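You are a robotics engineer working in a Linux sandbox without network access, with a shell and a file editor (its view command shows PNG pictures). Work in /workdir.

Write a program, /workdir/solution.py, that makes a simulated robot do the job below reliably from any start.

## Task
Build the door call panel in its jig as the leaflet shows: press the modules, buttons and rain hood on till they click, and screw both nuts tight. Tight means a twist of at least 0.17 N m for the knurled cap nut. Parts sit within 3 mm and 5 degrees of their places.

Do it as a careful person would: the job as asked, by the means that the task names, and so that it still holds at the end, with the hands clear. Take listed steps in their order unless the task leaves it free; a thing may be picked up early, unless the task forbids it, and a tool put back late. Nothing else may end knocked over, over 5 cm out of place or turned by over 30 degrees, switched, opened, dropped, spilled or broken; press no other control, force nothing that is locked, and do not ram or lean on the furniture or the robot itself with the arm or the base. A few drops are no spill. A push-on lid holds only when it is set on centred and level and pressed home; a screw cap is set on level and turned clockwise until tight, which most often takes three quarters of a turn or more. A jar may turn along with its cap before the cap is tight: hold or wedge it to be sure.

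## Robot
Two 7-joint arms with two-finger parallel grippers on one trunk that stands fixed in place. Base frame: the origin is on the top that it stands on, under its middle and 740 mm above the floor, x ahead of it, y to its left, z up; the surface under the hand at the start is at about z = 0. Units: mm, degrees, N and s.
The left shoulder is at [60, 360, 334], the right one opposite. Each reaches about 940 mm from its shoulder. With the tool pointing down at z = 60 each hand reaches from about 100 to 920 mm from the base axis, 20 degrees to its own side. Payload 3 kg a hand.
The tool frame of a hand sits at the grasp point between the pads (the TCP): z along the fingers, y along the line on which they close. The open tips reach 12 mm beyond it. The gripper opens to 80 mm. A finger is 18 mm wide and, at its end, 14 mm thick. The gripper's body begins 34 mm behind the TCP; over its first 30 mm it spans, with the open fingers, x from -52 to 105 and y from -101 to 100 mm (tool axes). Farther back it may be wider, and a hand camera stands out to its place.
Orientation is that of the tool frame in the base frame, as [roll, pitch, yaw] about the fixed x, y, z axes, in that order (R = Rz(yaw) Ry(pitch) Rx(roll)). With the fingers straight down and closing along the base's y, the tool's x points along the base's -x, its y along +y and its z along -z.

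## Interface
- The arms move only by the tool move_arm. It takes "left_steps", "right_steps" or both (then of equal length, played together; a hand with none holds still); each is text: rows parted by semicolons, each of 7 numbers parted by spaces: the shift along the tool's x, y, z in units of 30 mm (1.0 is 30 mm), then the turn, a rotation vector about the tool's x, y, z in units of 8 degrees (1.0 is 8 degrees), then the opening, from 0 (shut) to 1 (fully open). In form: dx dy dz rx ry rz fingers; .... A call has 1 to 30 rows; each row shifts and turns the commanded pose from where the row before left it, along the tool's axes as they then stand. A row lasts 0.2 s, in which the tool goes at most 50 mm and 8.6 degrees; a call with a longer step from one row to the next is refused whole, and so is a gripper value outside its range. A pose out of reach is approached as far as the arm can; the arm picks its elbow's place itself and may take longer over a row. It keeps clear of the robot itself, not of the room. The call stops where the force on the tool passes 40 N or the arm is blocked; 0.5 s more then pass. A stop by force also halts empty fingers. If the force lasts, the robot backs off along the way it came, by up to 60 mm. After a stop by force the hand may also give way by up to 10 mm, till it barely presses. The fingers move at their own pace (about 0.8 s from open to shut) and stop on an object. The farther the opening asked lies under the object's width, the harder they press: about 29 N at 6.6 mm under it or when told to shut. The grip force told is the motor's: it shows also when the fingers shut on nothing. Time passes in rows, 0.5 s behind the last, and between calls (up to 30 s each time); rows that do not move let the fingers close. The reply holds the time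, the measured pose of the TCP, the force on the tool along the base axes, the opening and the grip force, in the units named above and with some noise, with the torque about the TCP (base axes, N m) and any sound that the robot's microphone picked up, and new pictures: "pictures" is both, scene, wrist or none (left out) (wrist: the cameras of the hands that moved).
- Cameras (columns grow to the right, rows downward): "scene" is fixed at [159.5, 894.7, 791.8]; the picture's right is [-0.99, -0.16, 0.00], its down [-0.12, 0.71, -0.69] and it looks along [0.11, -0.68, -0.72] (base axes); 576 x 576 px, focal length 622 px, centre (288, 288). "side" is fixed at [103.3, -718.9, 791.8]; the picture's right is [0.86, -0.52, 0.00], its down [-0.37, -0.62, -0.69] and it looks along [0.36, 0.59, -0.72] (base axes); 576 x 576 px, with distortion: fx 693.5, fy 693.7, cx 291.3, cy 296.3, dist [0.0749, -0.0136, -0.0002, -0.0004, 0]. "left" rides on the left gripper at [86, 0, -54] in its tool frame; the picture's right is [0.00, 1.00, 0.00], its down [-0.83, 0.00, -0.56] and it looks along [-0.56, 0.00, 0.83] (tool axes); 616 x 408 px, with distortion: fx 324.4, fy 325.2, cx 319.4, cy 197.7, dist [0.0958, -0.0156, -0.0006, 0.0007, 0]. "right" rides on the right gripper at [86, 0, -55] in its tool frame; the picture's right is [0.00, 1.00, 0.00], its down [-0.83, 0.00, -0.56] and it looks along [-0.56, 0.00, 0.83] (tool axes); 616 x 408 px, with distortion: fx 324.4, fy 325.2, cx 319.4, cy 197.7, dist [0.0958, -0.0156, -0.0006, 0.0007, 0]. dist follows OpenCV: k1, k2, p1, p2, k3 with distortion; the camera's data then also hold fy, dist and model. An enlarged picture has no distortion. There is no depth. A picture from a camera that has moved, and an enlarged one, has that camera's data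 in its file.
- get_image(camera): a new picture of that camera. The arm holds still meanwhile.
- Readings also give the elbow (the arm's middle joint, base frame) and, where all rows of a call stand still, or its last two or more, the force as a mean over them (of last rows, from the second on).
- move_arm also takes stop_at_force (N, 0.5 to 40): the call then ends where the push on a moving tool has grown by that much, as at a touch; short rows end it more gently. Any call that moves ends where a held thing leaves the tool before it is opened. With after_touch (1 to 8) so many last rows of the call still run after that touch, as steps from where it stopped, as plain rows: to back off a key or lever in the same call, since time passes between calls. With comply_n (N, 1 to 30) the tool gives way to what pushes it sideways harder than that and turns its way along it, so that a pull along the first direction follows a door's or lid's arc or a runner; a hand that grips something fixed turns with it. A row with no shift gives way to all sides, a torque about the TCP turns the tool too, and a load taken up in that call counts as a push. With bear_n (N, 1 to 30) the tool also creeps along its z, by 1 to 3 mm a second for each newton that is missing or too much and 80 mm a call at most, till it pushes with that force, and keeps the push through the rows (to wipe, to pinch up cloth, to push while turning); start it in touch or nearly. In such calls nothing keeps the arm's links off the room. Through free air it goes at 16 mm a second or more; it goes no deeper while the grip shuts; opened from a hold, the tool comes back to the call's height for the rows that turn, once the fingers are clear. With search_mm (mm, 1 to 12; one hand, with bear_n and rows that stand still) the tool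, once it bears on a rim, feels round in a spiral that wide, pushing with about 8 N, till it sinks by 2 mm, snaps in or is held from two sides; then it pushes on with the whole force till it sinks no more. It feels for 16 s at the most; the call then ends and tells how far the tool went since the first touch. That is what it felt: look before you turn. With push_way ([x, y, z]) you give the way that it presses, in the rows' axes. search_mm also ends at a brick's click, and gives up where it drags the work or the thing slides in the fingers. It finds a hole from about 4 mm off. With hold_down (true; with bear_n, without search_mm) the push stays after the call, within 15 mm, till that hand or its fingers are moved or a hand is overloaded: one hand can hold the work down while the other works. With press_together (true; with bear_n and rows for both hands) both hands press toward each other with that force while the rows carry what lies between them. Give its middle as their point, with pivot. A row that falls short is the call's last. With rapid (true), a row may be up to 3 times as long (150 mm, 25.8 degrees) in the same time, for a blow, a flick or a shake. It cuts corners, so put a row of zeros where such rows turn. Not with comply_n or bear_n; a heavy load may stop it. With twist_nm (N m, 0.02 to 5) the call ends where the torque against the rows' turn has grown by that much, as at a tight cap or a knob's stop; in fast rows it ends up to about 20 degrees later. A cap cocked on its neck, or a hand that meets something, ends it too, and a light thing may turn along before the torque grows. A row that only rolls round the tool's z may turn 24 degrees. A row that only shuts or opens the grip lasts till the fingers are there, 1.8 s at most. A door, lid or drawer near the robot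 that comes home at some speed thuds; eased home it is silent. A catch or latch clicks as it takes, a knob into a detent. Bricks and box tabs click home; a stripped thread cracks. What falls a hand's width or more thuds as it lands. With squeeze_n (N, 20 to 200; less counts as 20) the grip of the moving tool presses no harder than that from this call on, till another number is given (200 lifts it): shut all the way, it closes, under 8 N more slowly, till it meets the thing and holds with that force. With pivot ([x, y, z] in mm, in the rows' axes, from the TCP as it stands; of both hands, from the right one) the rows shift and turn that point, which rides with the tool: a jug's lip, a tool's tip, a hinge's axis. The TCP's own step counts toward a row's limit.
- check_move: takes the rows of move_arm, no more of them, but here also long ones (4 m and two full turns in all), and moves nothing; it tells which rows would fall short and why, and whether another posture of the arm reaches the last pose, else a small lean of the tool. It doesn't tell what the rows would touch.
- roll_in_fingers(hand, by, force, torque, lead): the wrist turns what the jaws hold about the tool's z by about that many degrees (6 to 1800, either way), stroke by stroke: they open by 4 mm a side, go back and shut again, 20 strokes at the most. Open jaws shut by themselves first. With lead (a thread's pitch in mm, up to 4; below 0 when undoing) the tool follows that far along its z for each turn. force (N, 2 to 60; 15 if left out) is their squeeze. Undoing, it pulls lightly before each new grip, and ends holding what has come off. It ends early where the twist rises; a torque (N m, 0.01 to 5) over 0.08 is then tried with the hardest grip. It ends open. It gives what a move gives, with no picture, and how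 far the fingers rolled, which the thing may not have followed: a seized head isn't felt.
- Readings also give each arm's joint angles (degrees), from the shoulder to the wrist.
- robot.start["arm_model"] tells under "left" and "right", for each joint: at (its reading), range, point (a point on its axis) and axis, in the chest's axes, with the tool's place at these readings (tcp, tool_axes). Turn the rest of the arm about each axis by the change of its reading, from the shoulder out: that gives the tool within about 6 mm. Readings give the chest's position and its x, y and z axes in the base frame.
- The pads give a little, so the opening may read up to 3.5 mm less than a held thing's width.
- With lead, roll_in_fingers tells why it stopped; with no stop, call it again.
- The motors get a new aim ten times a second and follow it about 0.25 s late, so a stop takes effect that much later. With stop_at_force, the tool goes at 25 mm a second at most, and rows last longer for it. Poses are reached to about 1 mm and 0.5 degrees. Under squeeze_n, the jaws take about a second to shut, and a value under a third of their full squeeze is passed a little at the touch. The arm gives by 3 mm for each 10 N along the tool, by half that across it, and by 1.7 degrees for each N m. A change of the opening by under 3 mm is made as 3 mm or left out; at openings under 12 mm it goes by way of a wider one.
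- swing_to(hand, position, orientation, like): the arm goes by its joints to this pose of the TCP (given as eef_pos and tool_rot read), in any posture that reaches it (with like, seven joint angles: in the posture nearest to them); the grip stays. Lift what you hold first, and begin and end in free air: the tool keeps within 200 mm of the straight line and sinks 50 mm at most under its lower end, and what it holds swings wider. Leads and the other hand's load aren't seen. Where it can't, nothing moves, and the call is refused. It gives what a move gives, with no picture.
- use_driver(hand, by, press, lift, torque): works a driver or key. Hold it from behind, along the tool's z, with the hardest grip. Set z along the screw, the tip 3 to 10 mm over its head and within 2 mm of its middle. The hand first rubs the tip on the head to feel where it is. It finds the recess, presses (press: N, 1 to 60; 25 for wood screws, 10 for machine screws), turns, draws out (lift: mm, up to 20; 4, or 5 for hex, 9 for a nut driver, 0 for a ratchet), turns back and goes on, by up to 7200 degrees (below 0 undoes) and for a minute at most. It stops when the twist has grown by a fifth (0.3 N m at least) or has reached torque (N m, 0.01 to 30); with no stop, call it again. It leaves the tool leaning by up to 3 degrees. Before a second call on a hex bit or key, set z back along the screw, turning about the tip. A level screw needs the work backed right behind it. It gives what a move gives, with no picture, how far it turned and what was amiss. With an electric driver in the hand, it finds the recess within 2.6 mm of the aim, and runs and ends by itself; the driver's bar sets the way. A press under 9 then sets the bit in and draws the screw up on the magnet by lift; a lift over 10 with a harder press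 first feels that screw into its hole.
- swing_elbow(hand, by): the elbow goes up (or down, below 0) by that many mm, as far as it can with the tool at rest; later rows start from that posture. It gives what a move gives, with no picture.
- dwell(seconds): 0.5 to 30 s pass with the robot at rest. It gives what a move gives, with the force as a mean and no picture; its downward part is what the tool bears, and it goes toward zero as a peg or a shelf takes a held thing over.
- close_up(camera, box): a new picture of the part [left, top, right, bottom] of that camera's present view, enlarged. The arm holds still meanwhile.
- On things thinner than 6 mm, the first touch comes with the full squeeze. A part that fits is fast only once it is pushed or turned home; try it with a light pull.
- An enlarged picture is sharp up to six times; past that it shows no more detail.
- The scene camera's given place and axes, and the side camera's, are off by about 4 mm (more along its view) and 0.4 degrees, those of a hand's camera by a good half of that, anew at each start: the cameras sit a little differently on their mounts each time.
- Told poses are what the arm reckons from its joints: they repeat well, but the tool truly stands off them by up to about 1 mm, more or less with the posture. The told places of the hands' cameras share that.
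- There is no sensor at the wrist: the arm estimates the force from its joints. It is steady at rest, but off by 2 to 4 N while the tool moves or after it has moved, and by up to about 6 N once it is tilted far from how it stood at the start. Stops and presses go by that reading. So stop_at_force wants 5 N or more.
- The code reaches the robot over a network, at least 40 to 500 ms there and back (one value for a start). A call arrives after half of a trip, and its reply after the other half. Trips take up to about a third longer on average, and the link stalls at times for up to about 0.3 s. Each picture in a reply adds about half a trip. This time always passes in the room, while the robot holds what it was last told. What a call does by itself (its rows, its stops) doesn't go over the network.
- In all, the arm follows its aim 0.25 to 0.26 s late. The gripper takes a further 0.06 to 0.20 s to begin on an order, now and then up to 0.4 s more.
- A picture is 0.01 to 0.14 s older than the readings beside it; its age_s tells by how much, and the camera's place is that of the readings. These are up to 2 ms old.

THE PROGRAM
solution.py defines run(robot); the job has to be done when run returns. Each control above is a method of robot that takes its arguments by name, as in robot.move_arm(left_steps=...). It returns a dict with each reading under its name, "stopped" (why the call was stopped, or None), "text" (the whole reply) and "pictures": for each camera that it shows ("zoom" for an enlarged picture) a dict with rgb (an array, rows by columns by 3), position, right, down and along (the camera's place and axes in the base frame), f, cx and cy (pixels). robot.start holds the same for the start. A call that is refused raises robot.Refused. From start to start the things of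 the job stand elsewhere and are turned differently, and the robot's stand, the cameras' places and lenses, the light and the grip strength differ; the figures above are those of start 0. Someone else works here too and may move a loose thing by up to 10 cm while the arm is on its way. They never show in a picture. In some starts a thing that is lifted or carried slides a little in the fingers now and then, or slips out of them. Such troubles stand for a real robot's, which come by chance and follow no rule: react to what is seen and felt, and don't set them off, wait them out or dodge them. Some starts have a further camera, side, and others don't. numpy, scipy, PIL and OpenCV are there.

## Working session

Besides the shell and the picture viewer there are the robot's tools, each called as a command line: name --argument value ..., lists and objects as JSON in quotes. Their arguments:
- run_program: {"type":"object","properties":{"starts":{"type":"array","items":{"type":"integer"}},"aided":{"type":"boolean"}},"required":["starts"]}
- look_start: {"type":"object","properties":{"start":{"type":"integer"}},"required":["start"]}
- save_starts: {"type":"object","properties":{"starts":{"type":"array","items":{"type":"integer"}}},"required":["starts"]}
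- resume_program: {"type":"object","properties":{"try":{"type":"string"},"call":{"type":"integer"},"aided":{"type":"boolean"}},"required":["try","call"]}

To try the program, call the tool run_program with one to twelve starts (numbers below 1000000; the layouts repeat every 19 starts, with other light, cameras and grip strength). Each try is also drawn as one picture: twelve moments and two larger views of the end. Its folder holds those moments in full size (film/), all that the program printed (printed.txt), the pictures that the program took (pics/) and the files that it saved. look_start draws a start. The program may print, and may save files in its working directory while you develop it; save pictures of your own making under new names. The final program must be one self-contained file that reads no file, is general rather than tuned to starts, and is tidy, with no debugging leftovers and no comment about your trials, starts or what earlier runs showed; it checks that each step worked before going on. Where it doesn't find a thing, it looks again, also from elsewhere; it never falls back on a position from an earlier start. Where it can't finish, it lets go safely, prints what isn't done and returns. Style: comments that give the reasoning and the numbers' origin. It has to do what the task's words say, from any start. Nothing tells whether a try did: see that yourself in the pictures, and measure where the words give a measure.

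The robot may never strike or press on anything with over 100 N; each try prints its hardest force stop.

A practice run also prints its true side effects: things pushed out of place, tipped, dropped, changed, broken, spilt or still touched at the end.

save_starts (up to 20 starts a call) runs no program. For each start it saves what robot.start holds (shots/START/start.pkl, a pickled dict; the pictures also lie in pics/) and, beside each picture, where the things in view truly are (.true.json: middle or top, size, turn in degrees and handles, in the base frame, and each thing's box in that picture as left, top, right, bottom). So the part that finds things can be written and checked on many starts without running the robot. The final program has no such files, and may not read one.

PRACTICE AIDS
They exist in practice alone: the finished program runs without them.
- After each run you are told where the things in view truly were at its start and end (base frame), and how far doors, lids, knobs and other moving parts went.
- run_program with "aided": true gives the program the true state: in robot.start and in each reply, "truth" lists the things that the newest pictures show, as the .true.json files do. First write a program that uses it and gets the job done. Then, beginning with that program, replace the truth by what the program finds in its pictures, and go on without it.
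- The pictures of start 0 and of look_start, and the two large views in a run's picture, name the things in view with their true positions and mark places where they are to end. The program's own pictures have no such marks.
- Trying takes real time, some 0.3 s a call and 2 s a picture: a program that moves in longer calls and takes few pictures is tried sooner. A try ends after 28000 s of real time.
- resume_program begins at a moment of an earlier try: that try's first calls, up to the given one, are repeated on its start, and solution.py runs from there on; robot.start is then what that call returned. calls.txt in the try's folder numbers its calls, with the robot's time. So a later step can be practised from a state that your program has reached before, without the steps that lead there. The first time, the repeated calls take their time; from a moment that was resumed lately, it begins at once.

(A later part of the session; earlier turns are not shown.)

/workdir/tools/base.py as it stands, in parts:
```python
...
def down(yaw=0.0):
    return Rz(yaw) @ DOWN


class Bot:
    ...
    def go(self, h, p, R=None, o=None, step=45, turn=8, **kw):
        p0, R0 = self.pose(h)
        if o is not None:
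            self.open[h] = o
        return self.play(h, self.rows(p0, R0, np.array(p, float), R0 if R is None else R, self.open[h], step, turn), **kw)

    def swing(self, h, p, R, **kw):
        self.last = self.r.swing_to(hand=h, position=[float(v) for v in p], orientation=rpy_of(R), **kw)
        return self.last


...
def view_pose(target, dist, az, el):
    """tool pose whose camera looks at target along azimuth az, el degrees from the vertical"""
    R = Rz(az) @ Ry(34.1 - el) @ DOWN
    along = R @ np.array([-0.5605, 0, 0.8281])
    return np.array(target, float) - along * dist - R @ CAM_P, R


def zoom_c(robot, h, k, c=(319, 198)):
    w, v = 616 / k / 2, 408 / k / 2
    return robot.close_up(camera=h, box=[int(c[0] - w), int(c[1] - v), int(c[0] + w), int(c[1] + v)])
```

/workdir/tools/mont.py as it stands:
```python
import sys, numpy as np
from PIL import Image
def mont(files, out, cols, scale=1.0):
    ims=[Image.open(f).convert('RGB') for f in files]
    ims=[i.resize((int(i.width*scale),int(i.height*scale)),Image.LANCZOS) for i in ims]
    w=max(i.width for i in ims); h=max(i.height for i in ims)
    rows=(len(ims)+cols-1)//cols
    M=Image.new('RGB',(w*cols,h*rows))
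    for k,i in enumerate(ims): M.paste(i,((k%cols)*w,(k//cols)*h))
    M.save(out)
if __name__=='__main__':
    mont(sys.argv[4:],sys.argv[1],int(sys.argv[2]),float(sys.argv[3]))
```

View /workdir/view/a.png

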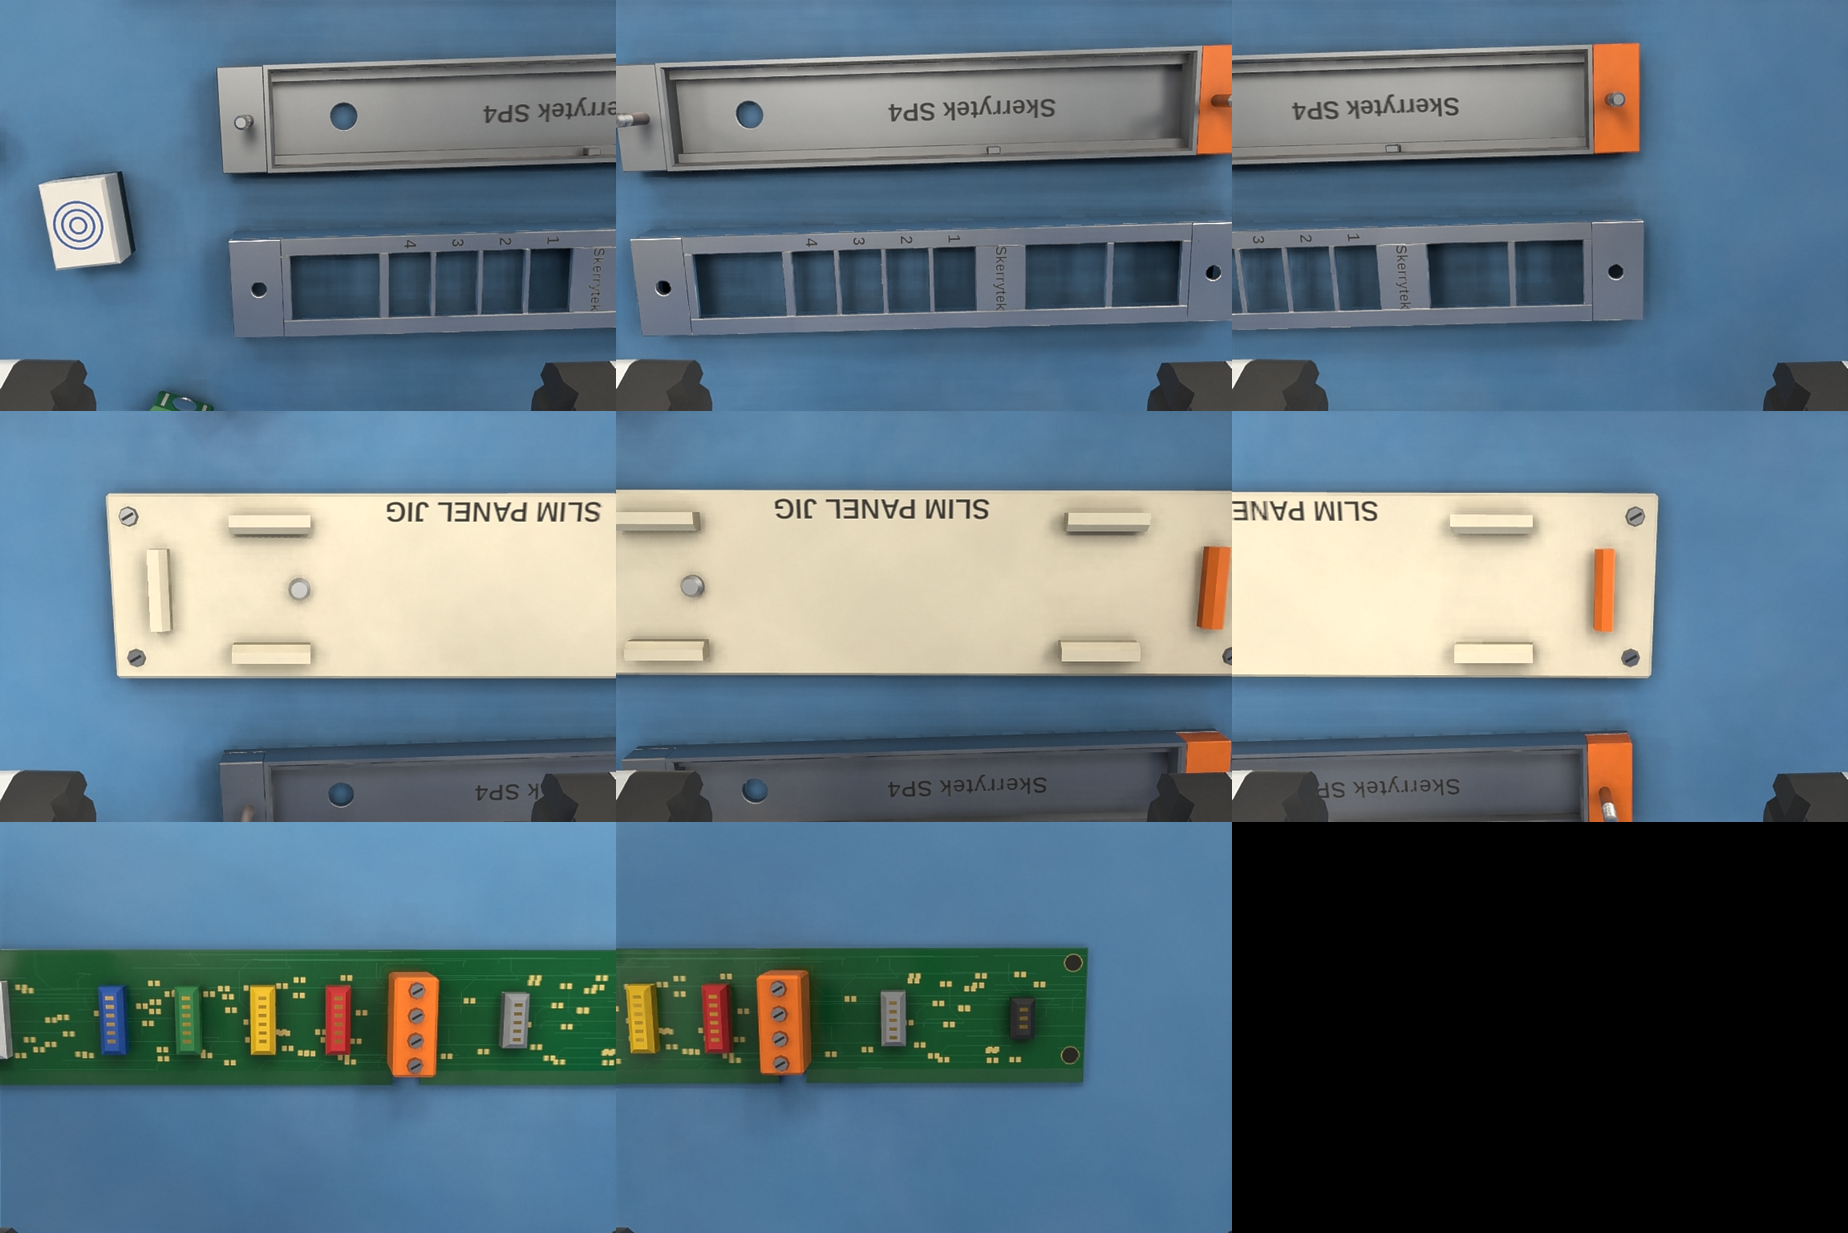

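View /workdir/view/b.png

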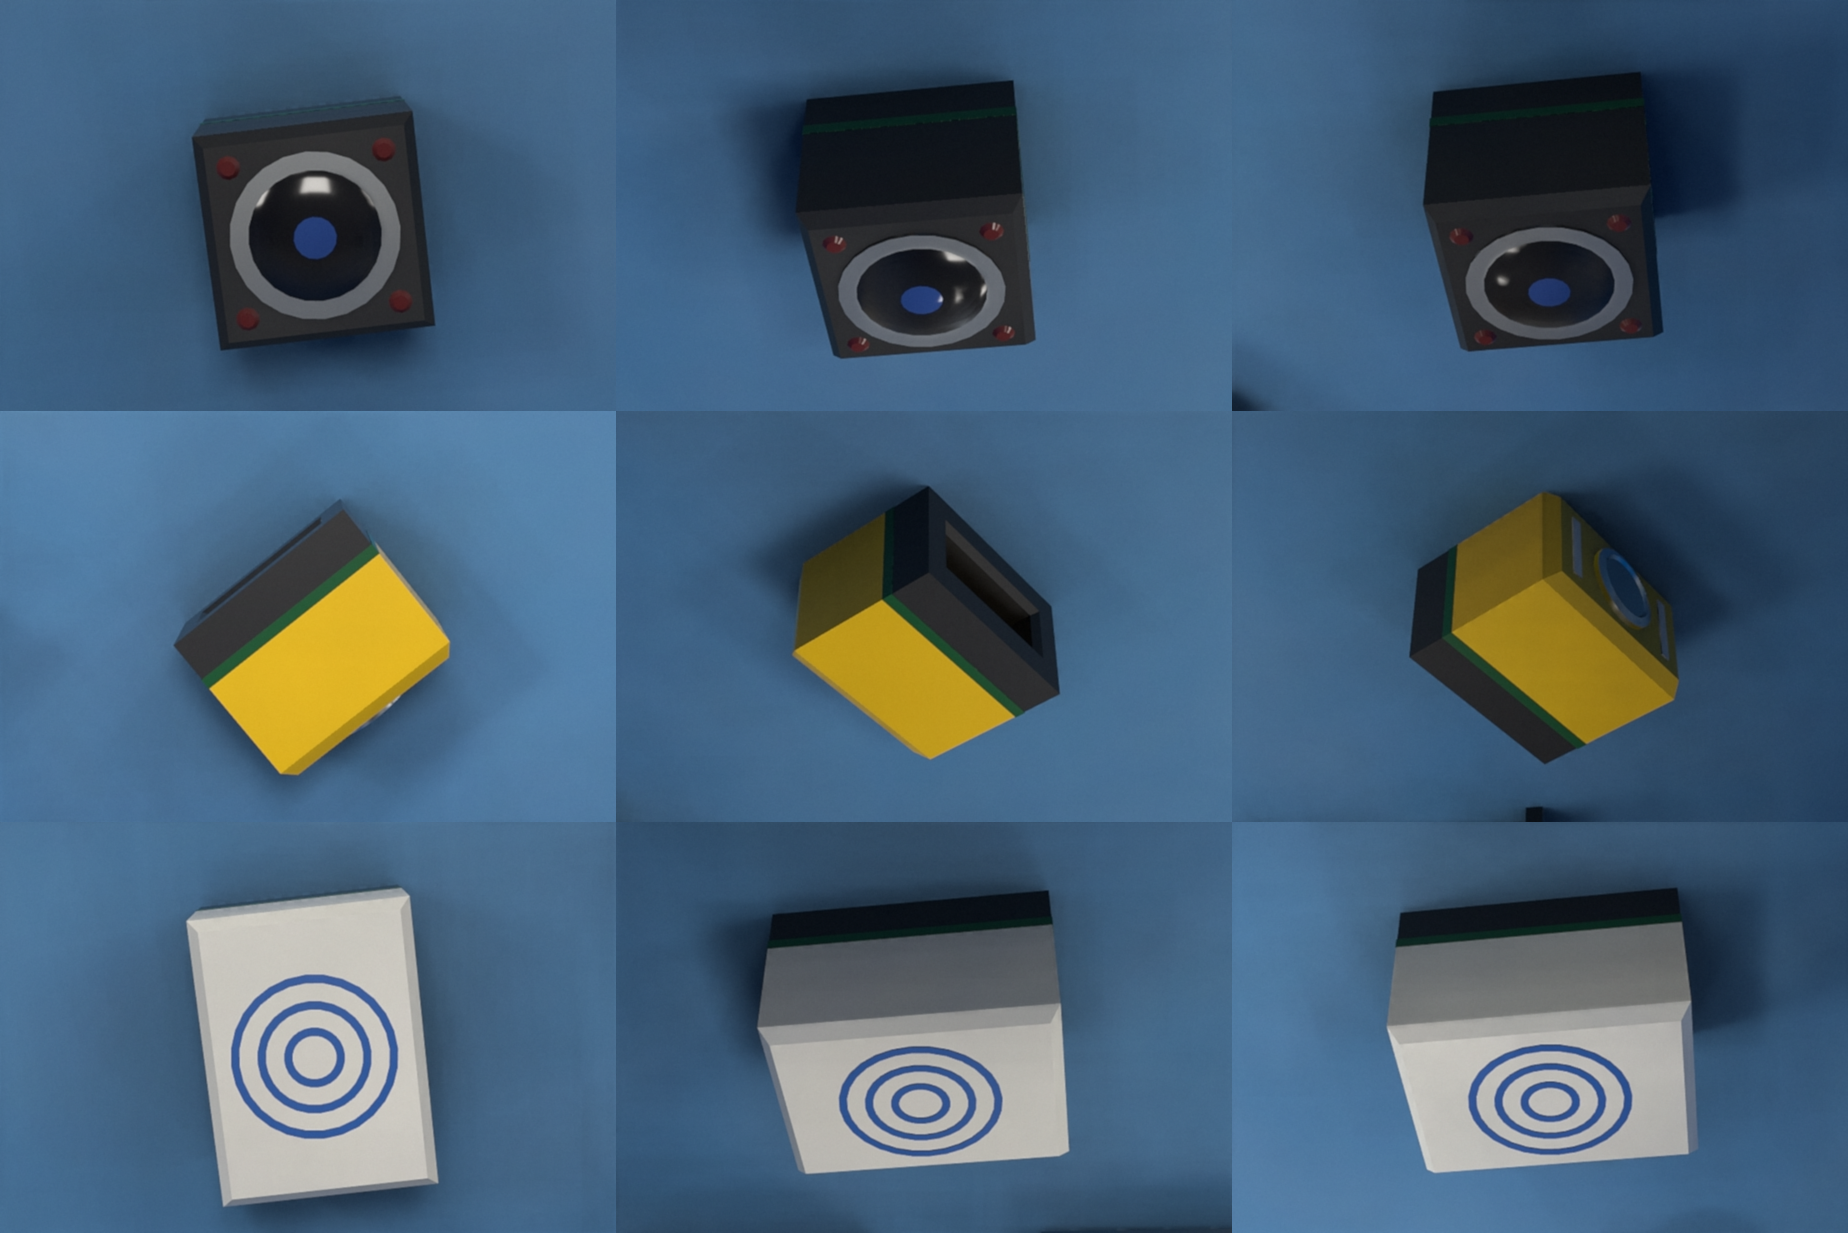

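View /workdir/view/c.png

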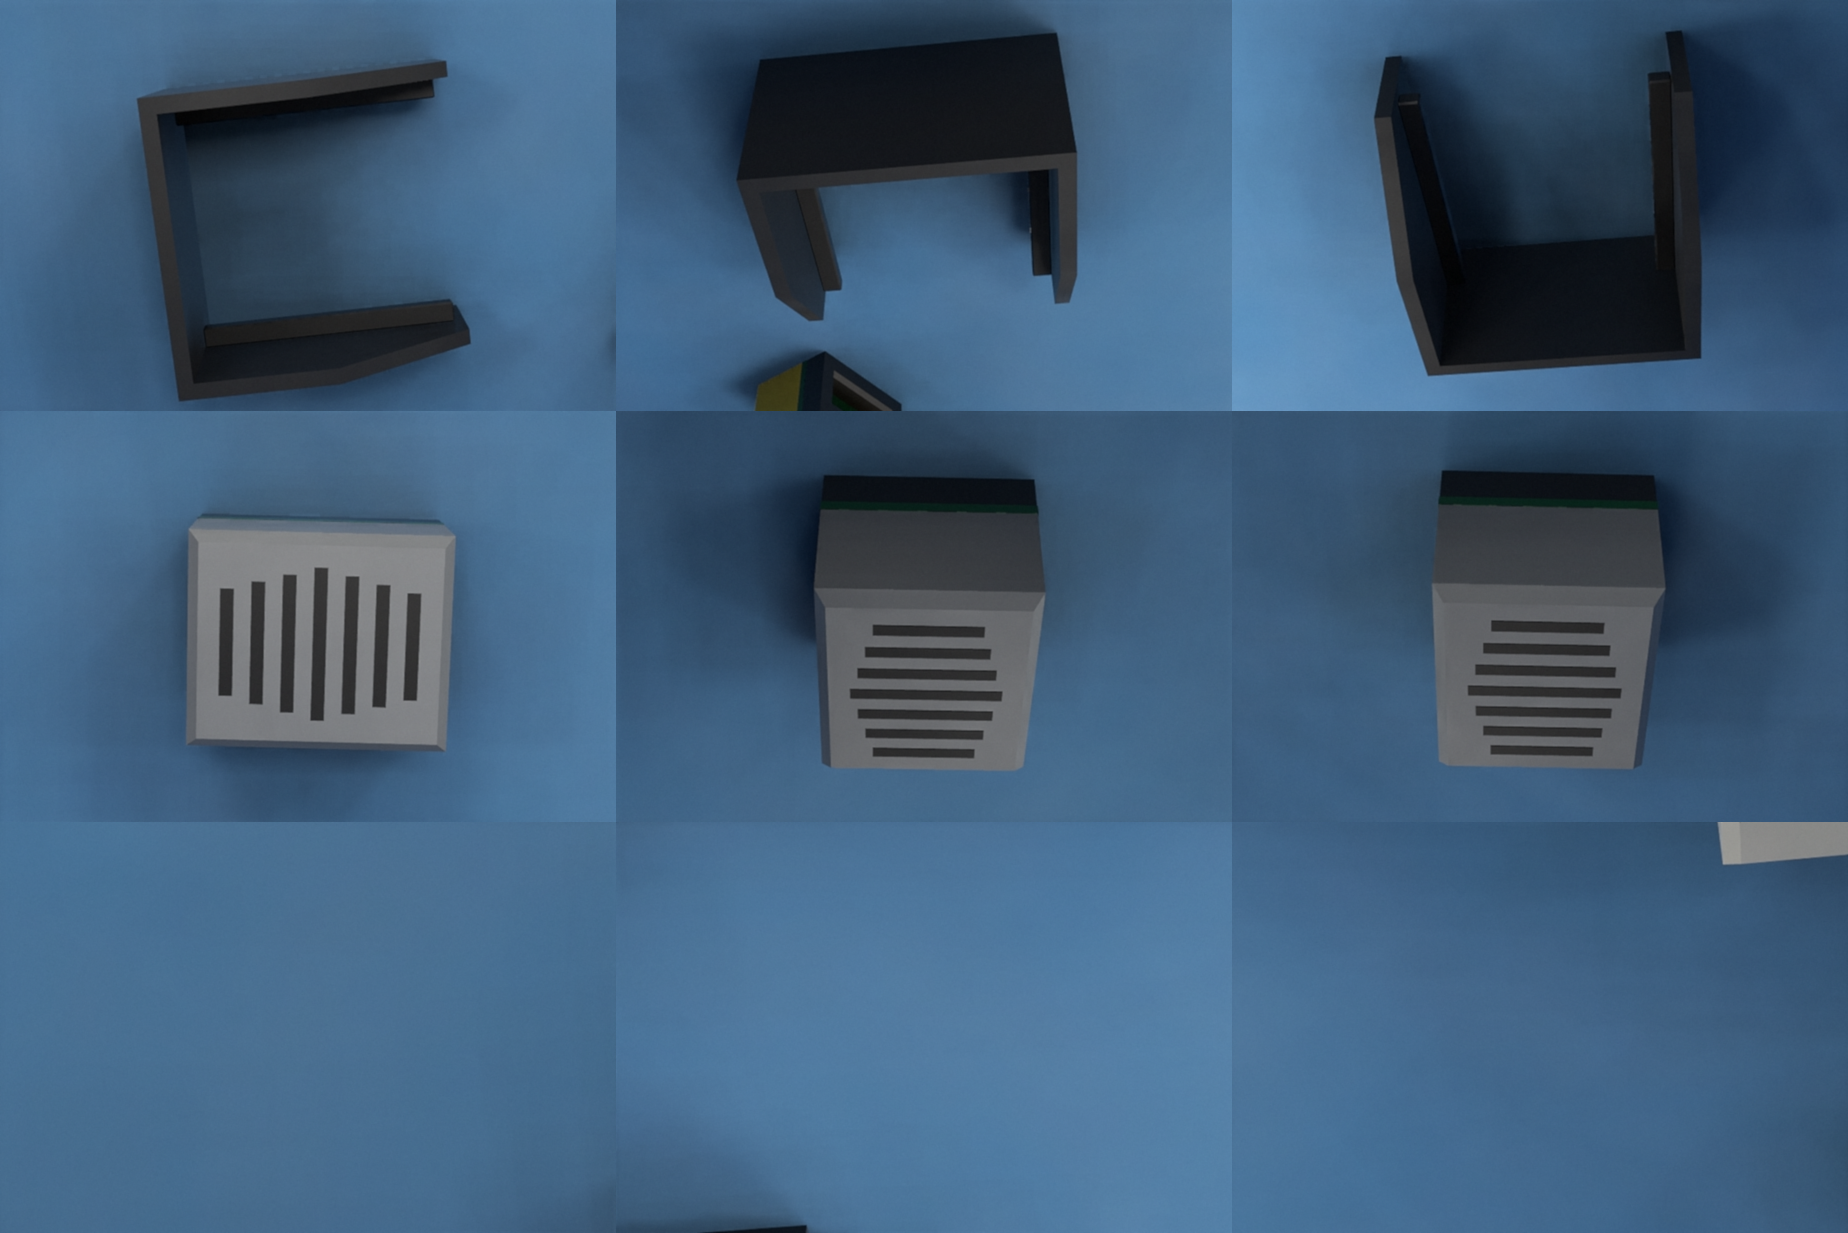

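```bash
cd /workdir; python3 tools/mont.py view/a.png 4 0.8 shots/{7,8,9,10,11,12,13,14,15,16,17,18}/pics/000_scene.png
cat > tools/e4.py <<'E'

def run(robot):
    b = Bot(robot)
    def shot(h, tgt, dist, az, el, k):
        p, R = view_pose(tgt, dist, az, el)
        try:
            b.swing(h, p, R)
        except robot.Refused as e:
            print('refused', tgt, az, el, e); return
        zoom_c(robot, h, k)
    b.go('left', [400, 280, 300], down(0))
    for y in (150, 270, 390):
        for az, el in ((0, 45), (80, 35), (-80, 35)):
            shot('left', [356, y, 15], 200, az, el, 3)
    for y in (150, 270, 390):
        for az, el in ((0, 40), (80, 35), (-80, 35)):
            shot('left', [435, y, 15], 200, az, el, 3)
    b.go('left', [400, 280, 300], down(0))
    for y in (150, 390):
        for az, el in ((0, 20), (100, 40), (-100, 40), (150, 45)):
            shot('left', [265, y, 8], 220, az, el, 2.5)
    b.go('left', [300, 500, 300], down(0))
    for s in (-80, -25, 35, 80):
        for az, el in ((64, 30), (150, 45)):
            shot('left', [169 + s * math.cos(math.radians(64)), 540 + s * math.sin(math.radians(64)), 2], 200, az, el, 3.2)
    b.go('left', [300, 500, 300], down(0))
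    b.go('right', [400, -100, 300], down(0))
    shot('right', [373, 8, 7], 250, 0, 20, 1.5)
    for az in (0, 90, -90):
        shot('right', [432, -17, 7], 190, az, 55 if az else 10, 5)
    for az in (0, 45, -45, 130):
        shot('right', [415, -176, 17], 190, az, 60, 3)
    for az, el in ((60, 60), (-20, 60), (120, 30)):
        shot('right', [517, 101, 9], 190, az, el, 5)
E
cat tools/base.py tools/e4.py > solution.py
```

```text
(no output)
```

View /workdir/view/a.png

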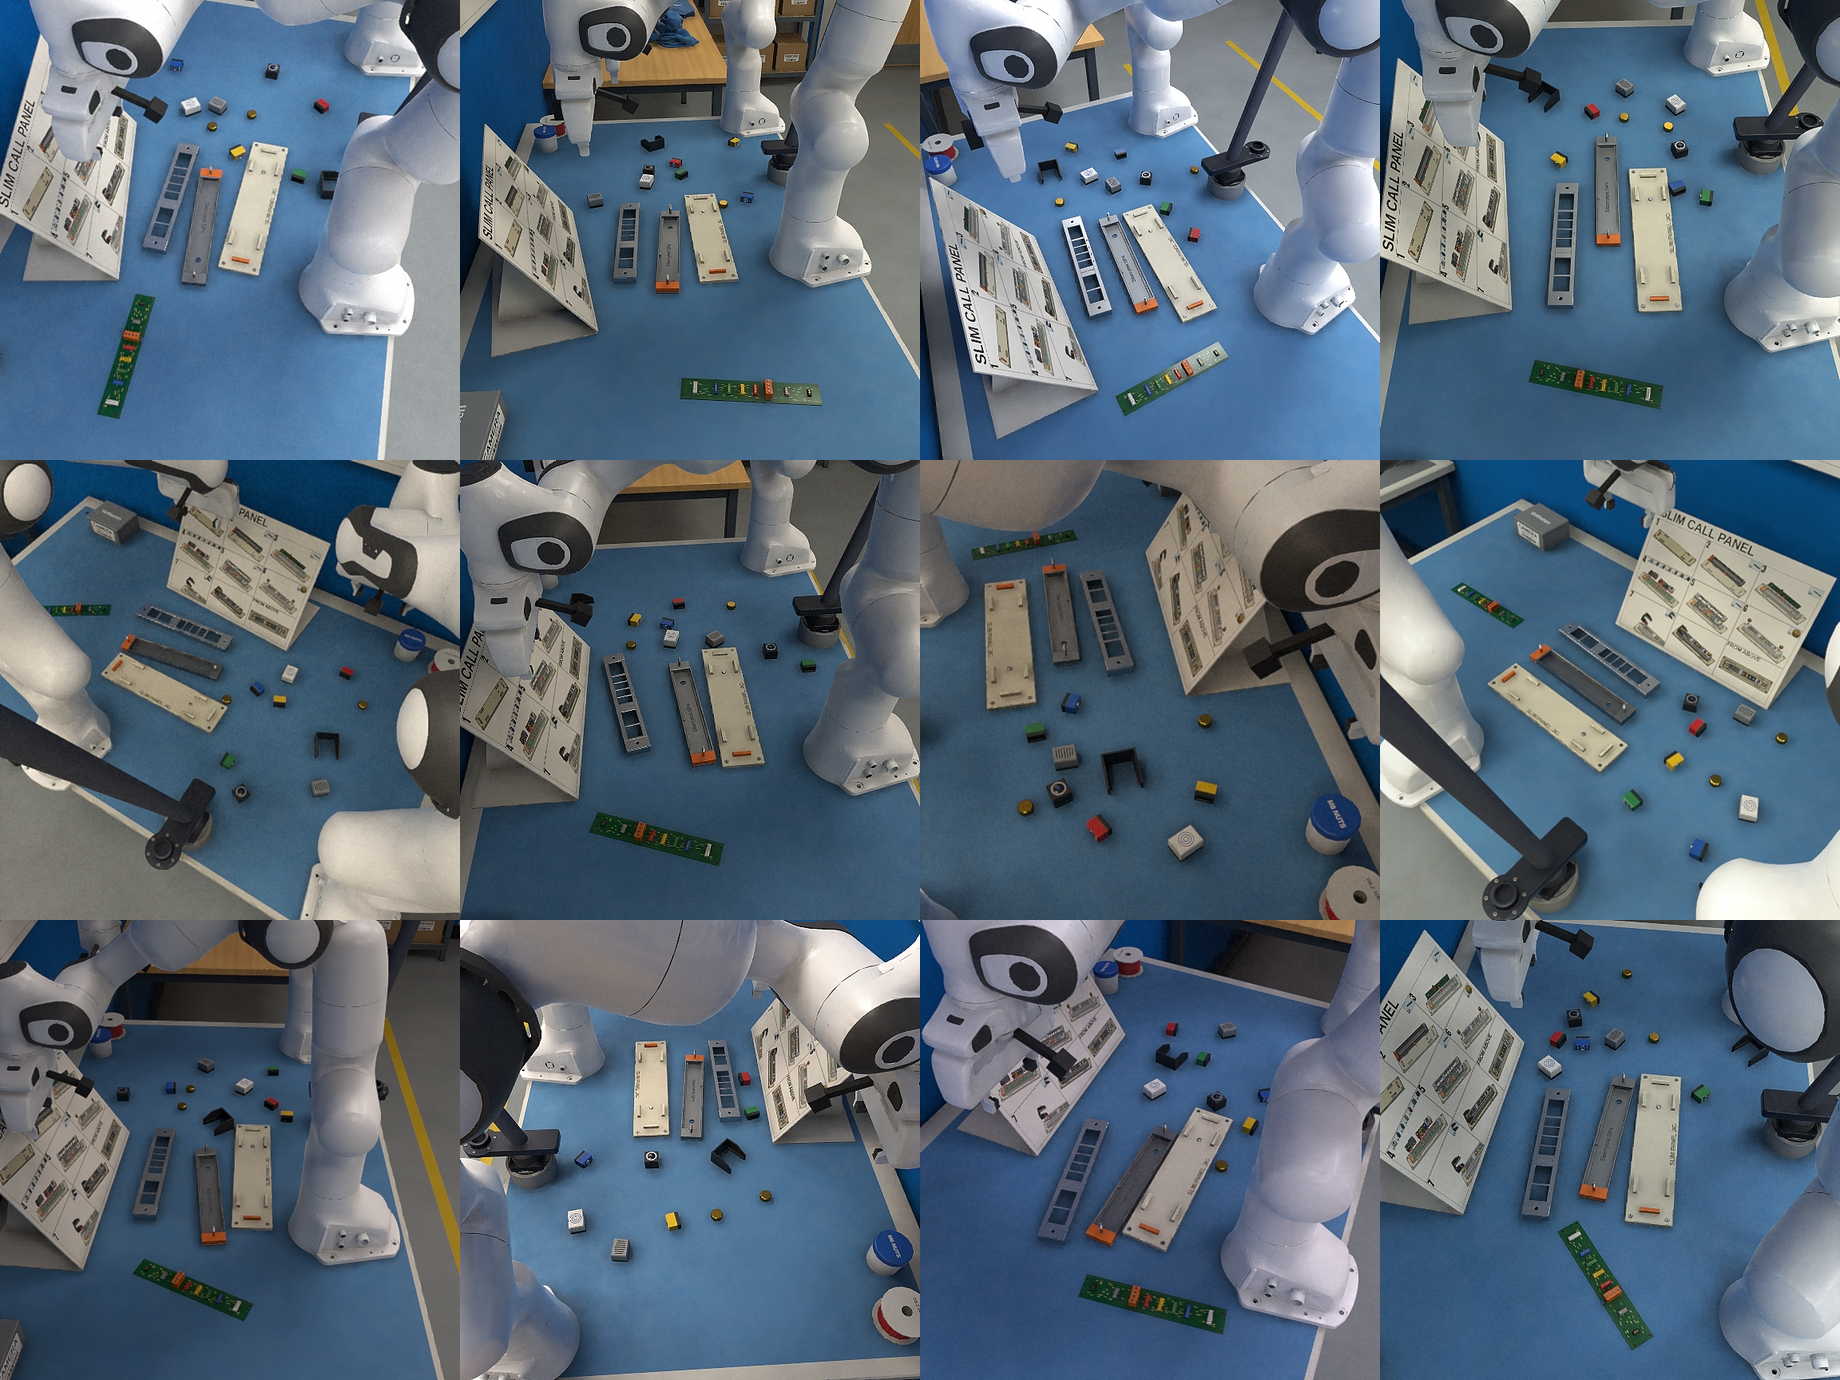

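run_program --starts '[4]'

```text
start 4: the program ran to its end; ended at 187 s after 91 calls; force stops 0; side effects: none; picture: runs/006_start4/film.png
truly, at the start (base frame, mm): panel backplate middle [356.0, 270.0, 21.0], turned -88.0 degrees; long bus board middle [169.0, 540.0, 9.0], turned -116.0 degrees; panel fascia middle [435.0, 274.0, 10.0], turned -88.0 degrees; camera module middle [513.0, -26.0, 13.0], turned 7.0 degrees; speaker module middle [205.0, -93.0, 13.0], turned -92.0 degrees; red flat button middle [155.0, 136.0, 9.0], turned -134.0 degrees; yellow flat button middle [440.0, -92.0, 9.0], turned 39.0 degrees; green flat button middle [517.0, 101.0, 9.0], turned 161.0 degrees; blue flat button middle [142.0, 36.0, 9.0], turned 104.0 degrees; reader module middle [407.0, 65.0, 13.0], turned -173.0 degrees; knurled cap nut middle [38.0, -77.0, 7.0], turned 85.0 degrees; knurled cap nut middle [373.0, 8.0, 7.0], turned 46.0 degrees; rain hood middle [415.0, -176.0, 17.0], turned 96.0 degrees; leaflet middle [643.0, 365.0, 133.0], turned -97.0 degrees; sealed screw tub middle [696.0, -250.0, 32.0], turned -86.0 degrees; wire reel middle [686.0, -360.0, 24.0], turned -83.0 degrees
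truly, at the end (base frame, mm): panel backplate middle [356.0, 270.0, 21.0], turned -88.0 degrees; long bus board middle [169.0, 540.0, 9.0], turned -116.0 degrees; panel fascia middle [435.0, 274.0, 10.0], turned -88.0 degrees; camera module middle [513.0, -26.0, 13.0], turned 7.0 degrees; speaker module middle [205.0, -93.0, 13.0], turned -92.0 degrees; red flat button middle [155.0, 136.0, 9.0], turned -134.0 degrees; yellow flat button middle [440.0, -92.0, 9.0], turned 39.0 degrees; green flat button middle [517.0, 101.0, 9.0], turned 161.0 degrees; blue flat button middle [142.0, 36.0, 9.0], turned 104.0 degrees; reader module middle [407.0, 65.0, 13.0], turned -173.0 degrees; knurled cap nut middle [38.0, -77.0, 7.0], turned 85.0 degrees; knurled cap nut middle [373.0, 8.0, 7.0], turned 46.0 degrees; rain hood middle [435.0, -172.0, 17.0], turned 97.0 degrees; leaflet middle [643.0, 365.0, 133.0], turned -97.0 degrees; sealed screw tub middle [696.0, -250.0, 32.0], turned -86.0 degrees
refused [265, 390, 8] 0 20 it found no way there; nothing moved
refused [133.9303082568738, 468.0964762960666, 2] 64 30 it found no way there; nothing moved
refused [133.9303082568738, 468.0964762960666, 2] 150 45 it found no way there; nothing moved
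refused [158.04072133027307, 517.5301488425208, 2] 64 30 it found no way there; nothing moved
```

```bash
cd /workdir; P=runs/006_start4/pics; Z=($(ls $P/*zoom.png)); echo ${#Z[@]}; python3 tools/mont.py view/a.png 3 1 ${Z[@]:0:9}; python3 tools/mont.py view/b.png 3 1 ${Z[@]:9:9};  python3 tools/mont.py view/c.png 3 1 ${Z[@]:18:12}; python3 tools/mont.py view/d.png 3 1 ${Z[@]:30:12}
```

```text
41
```

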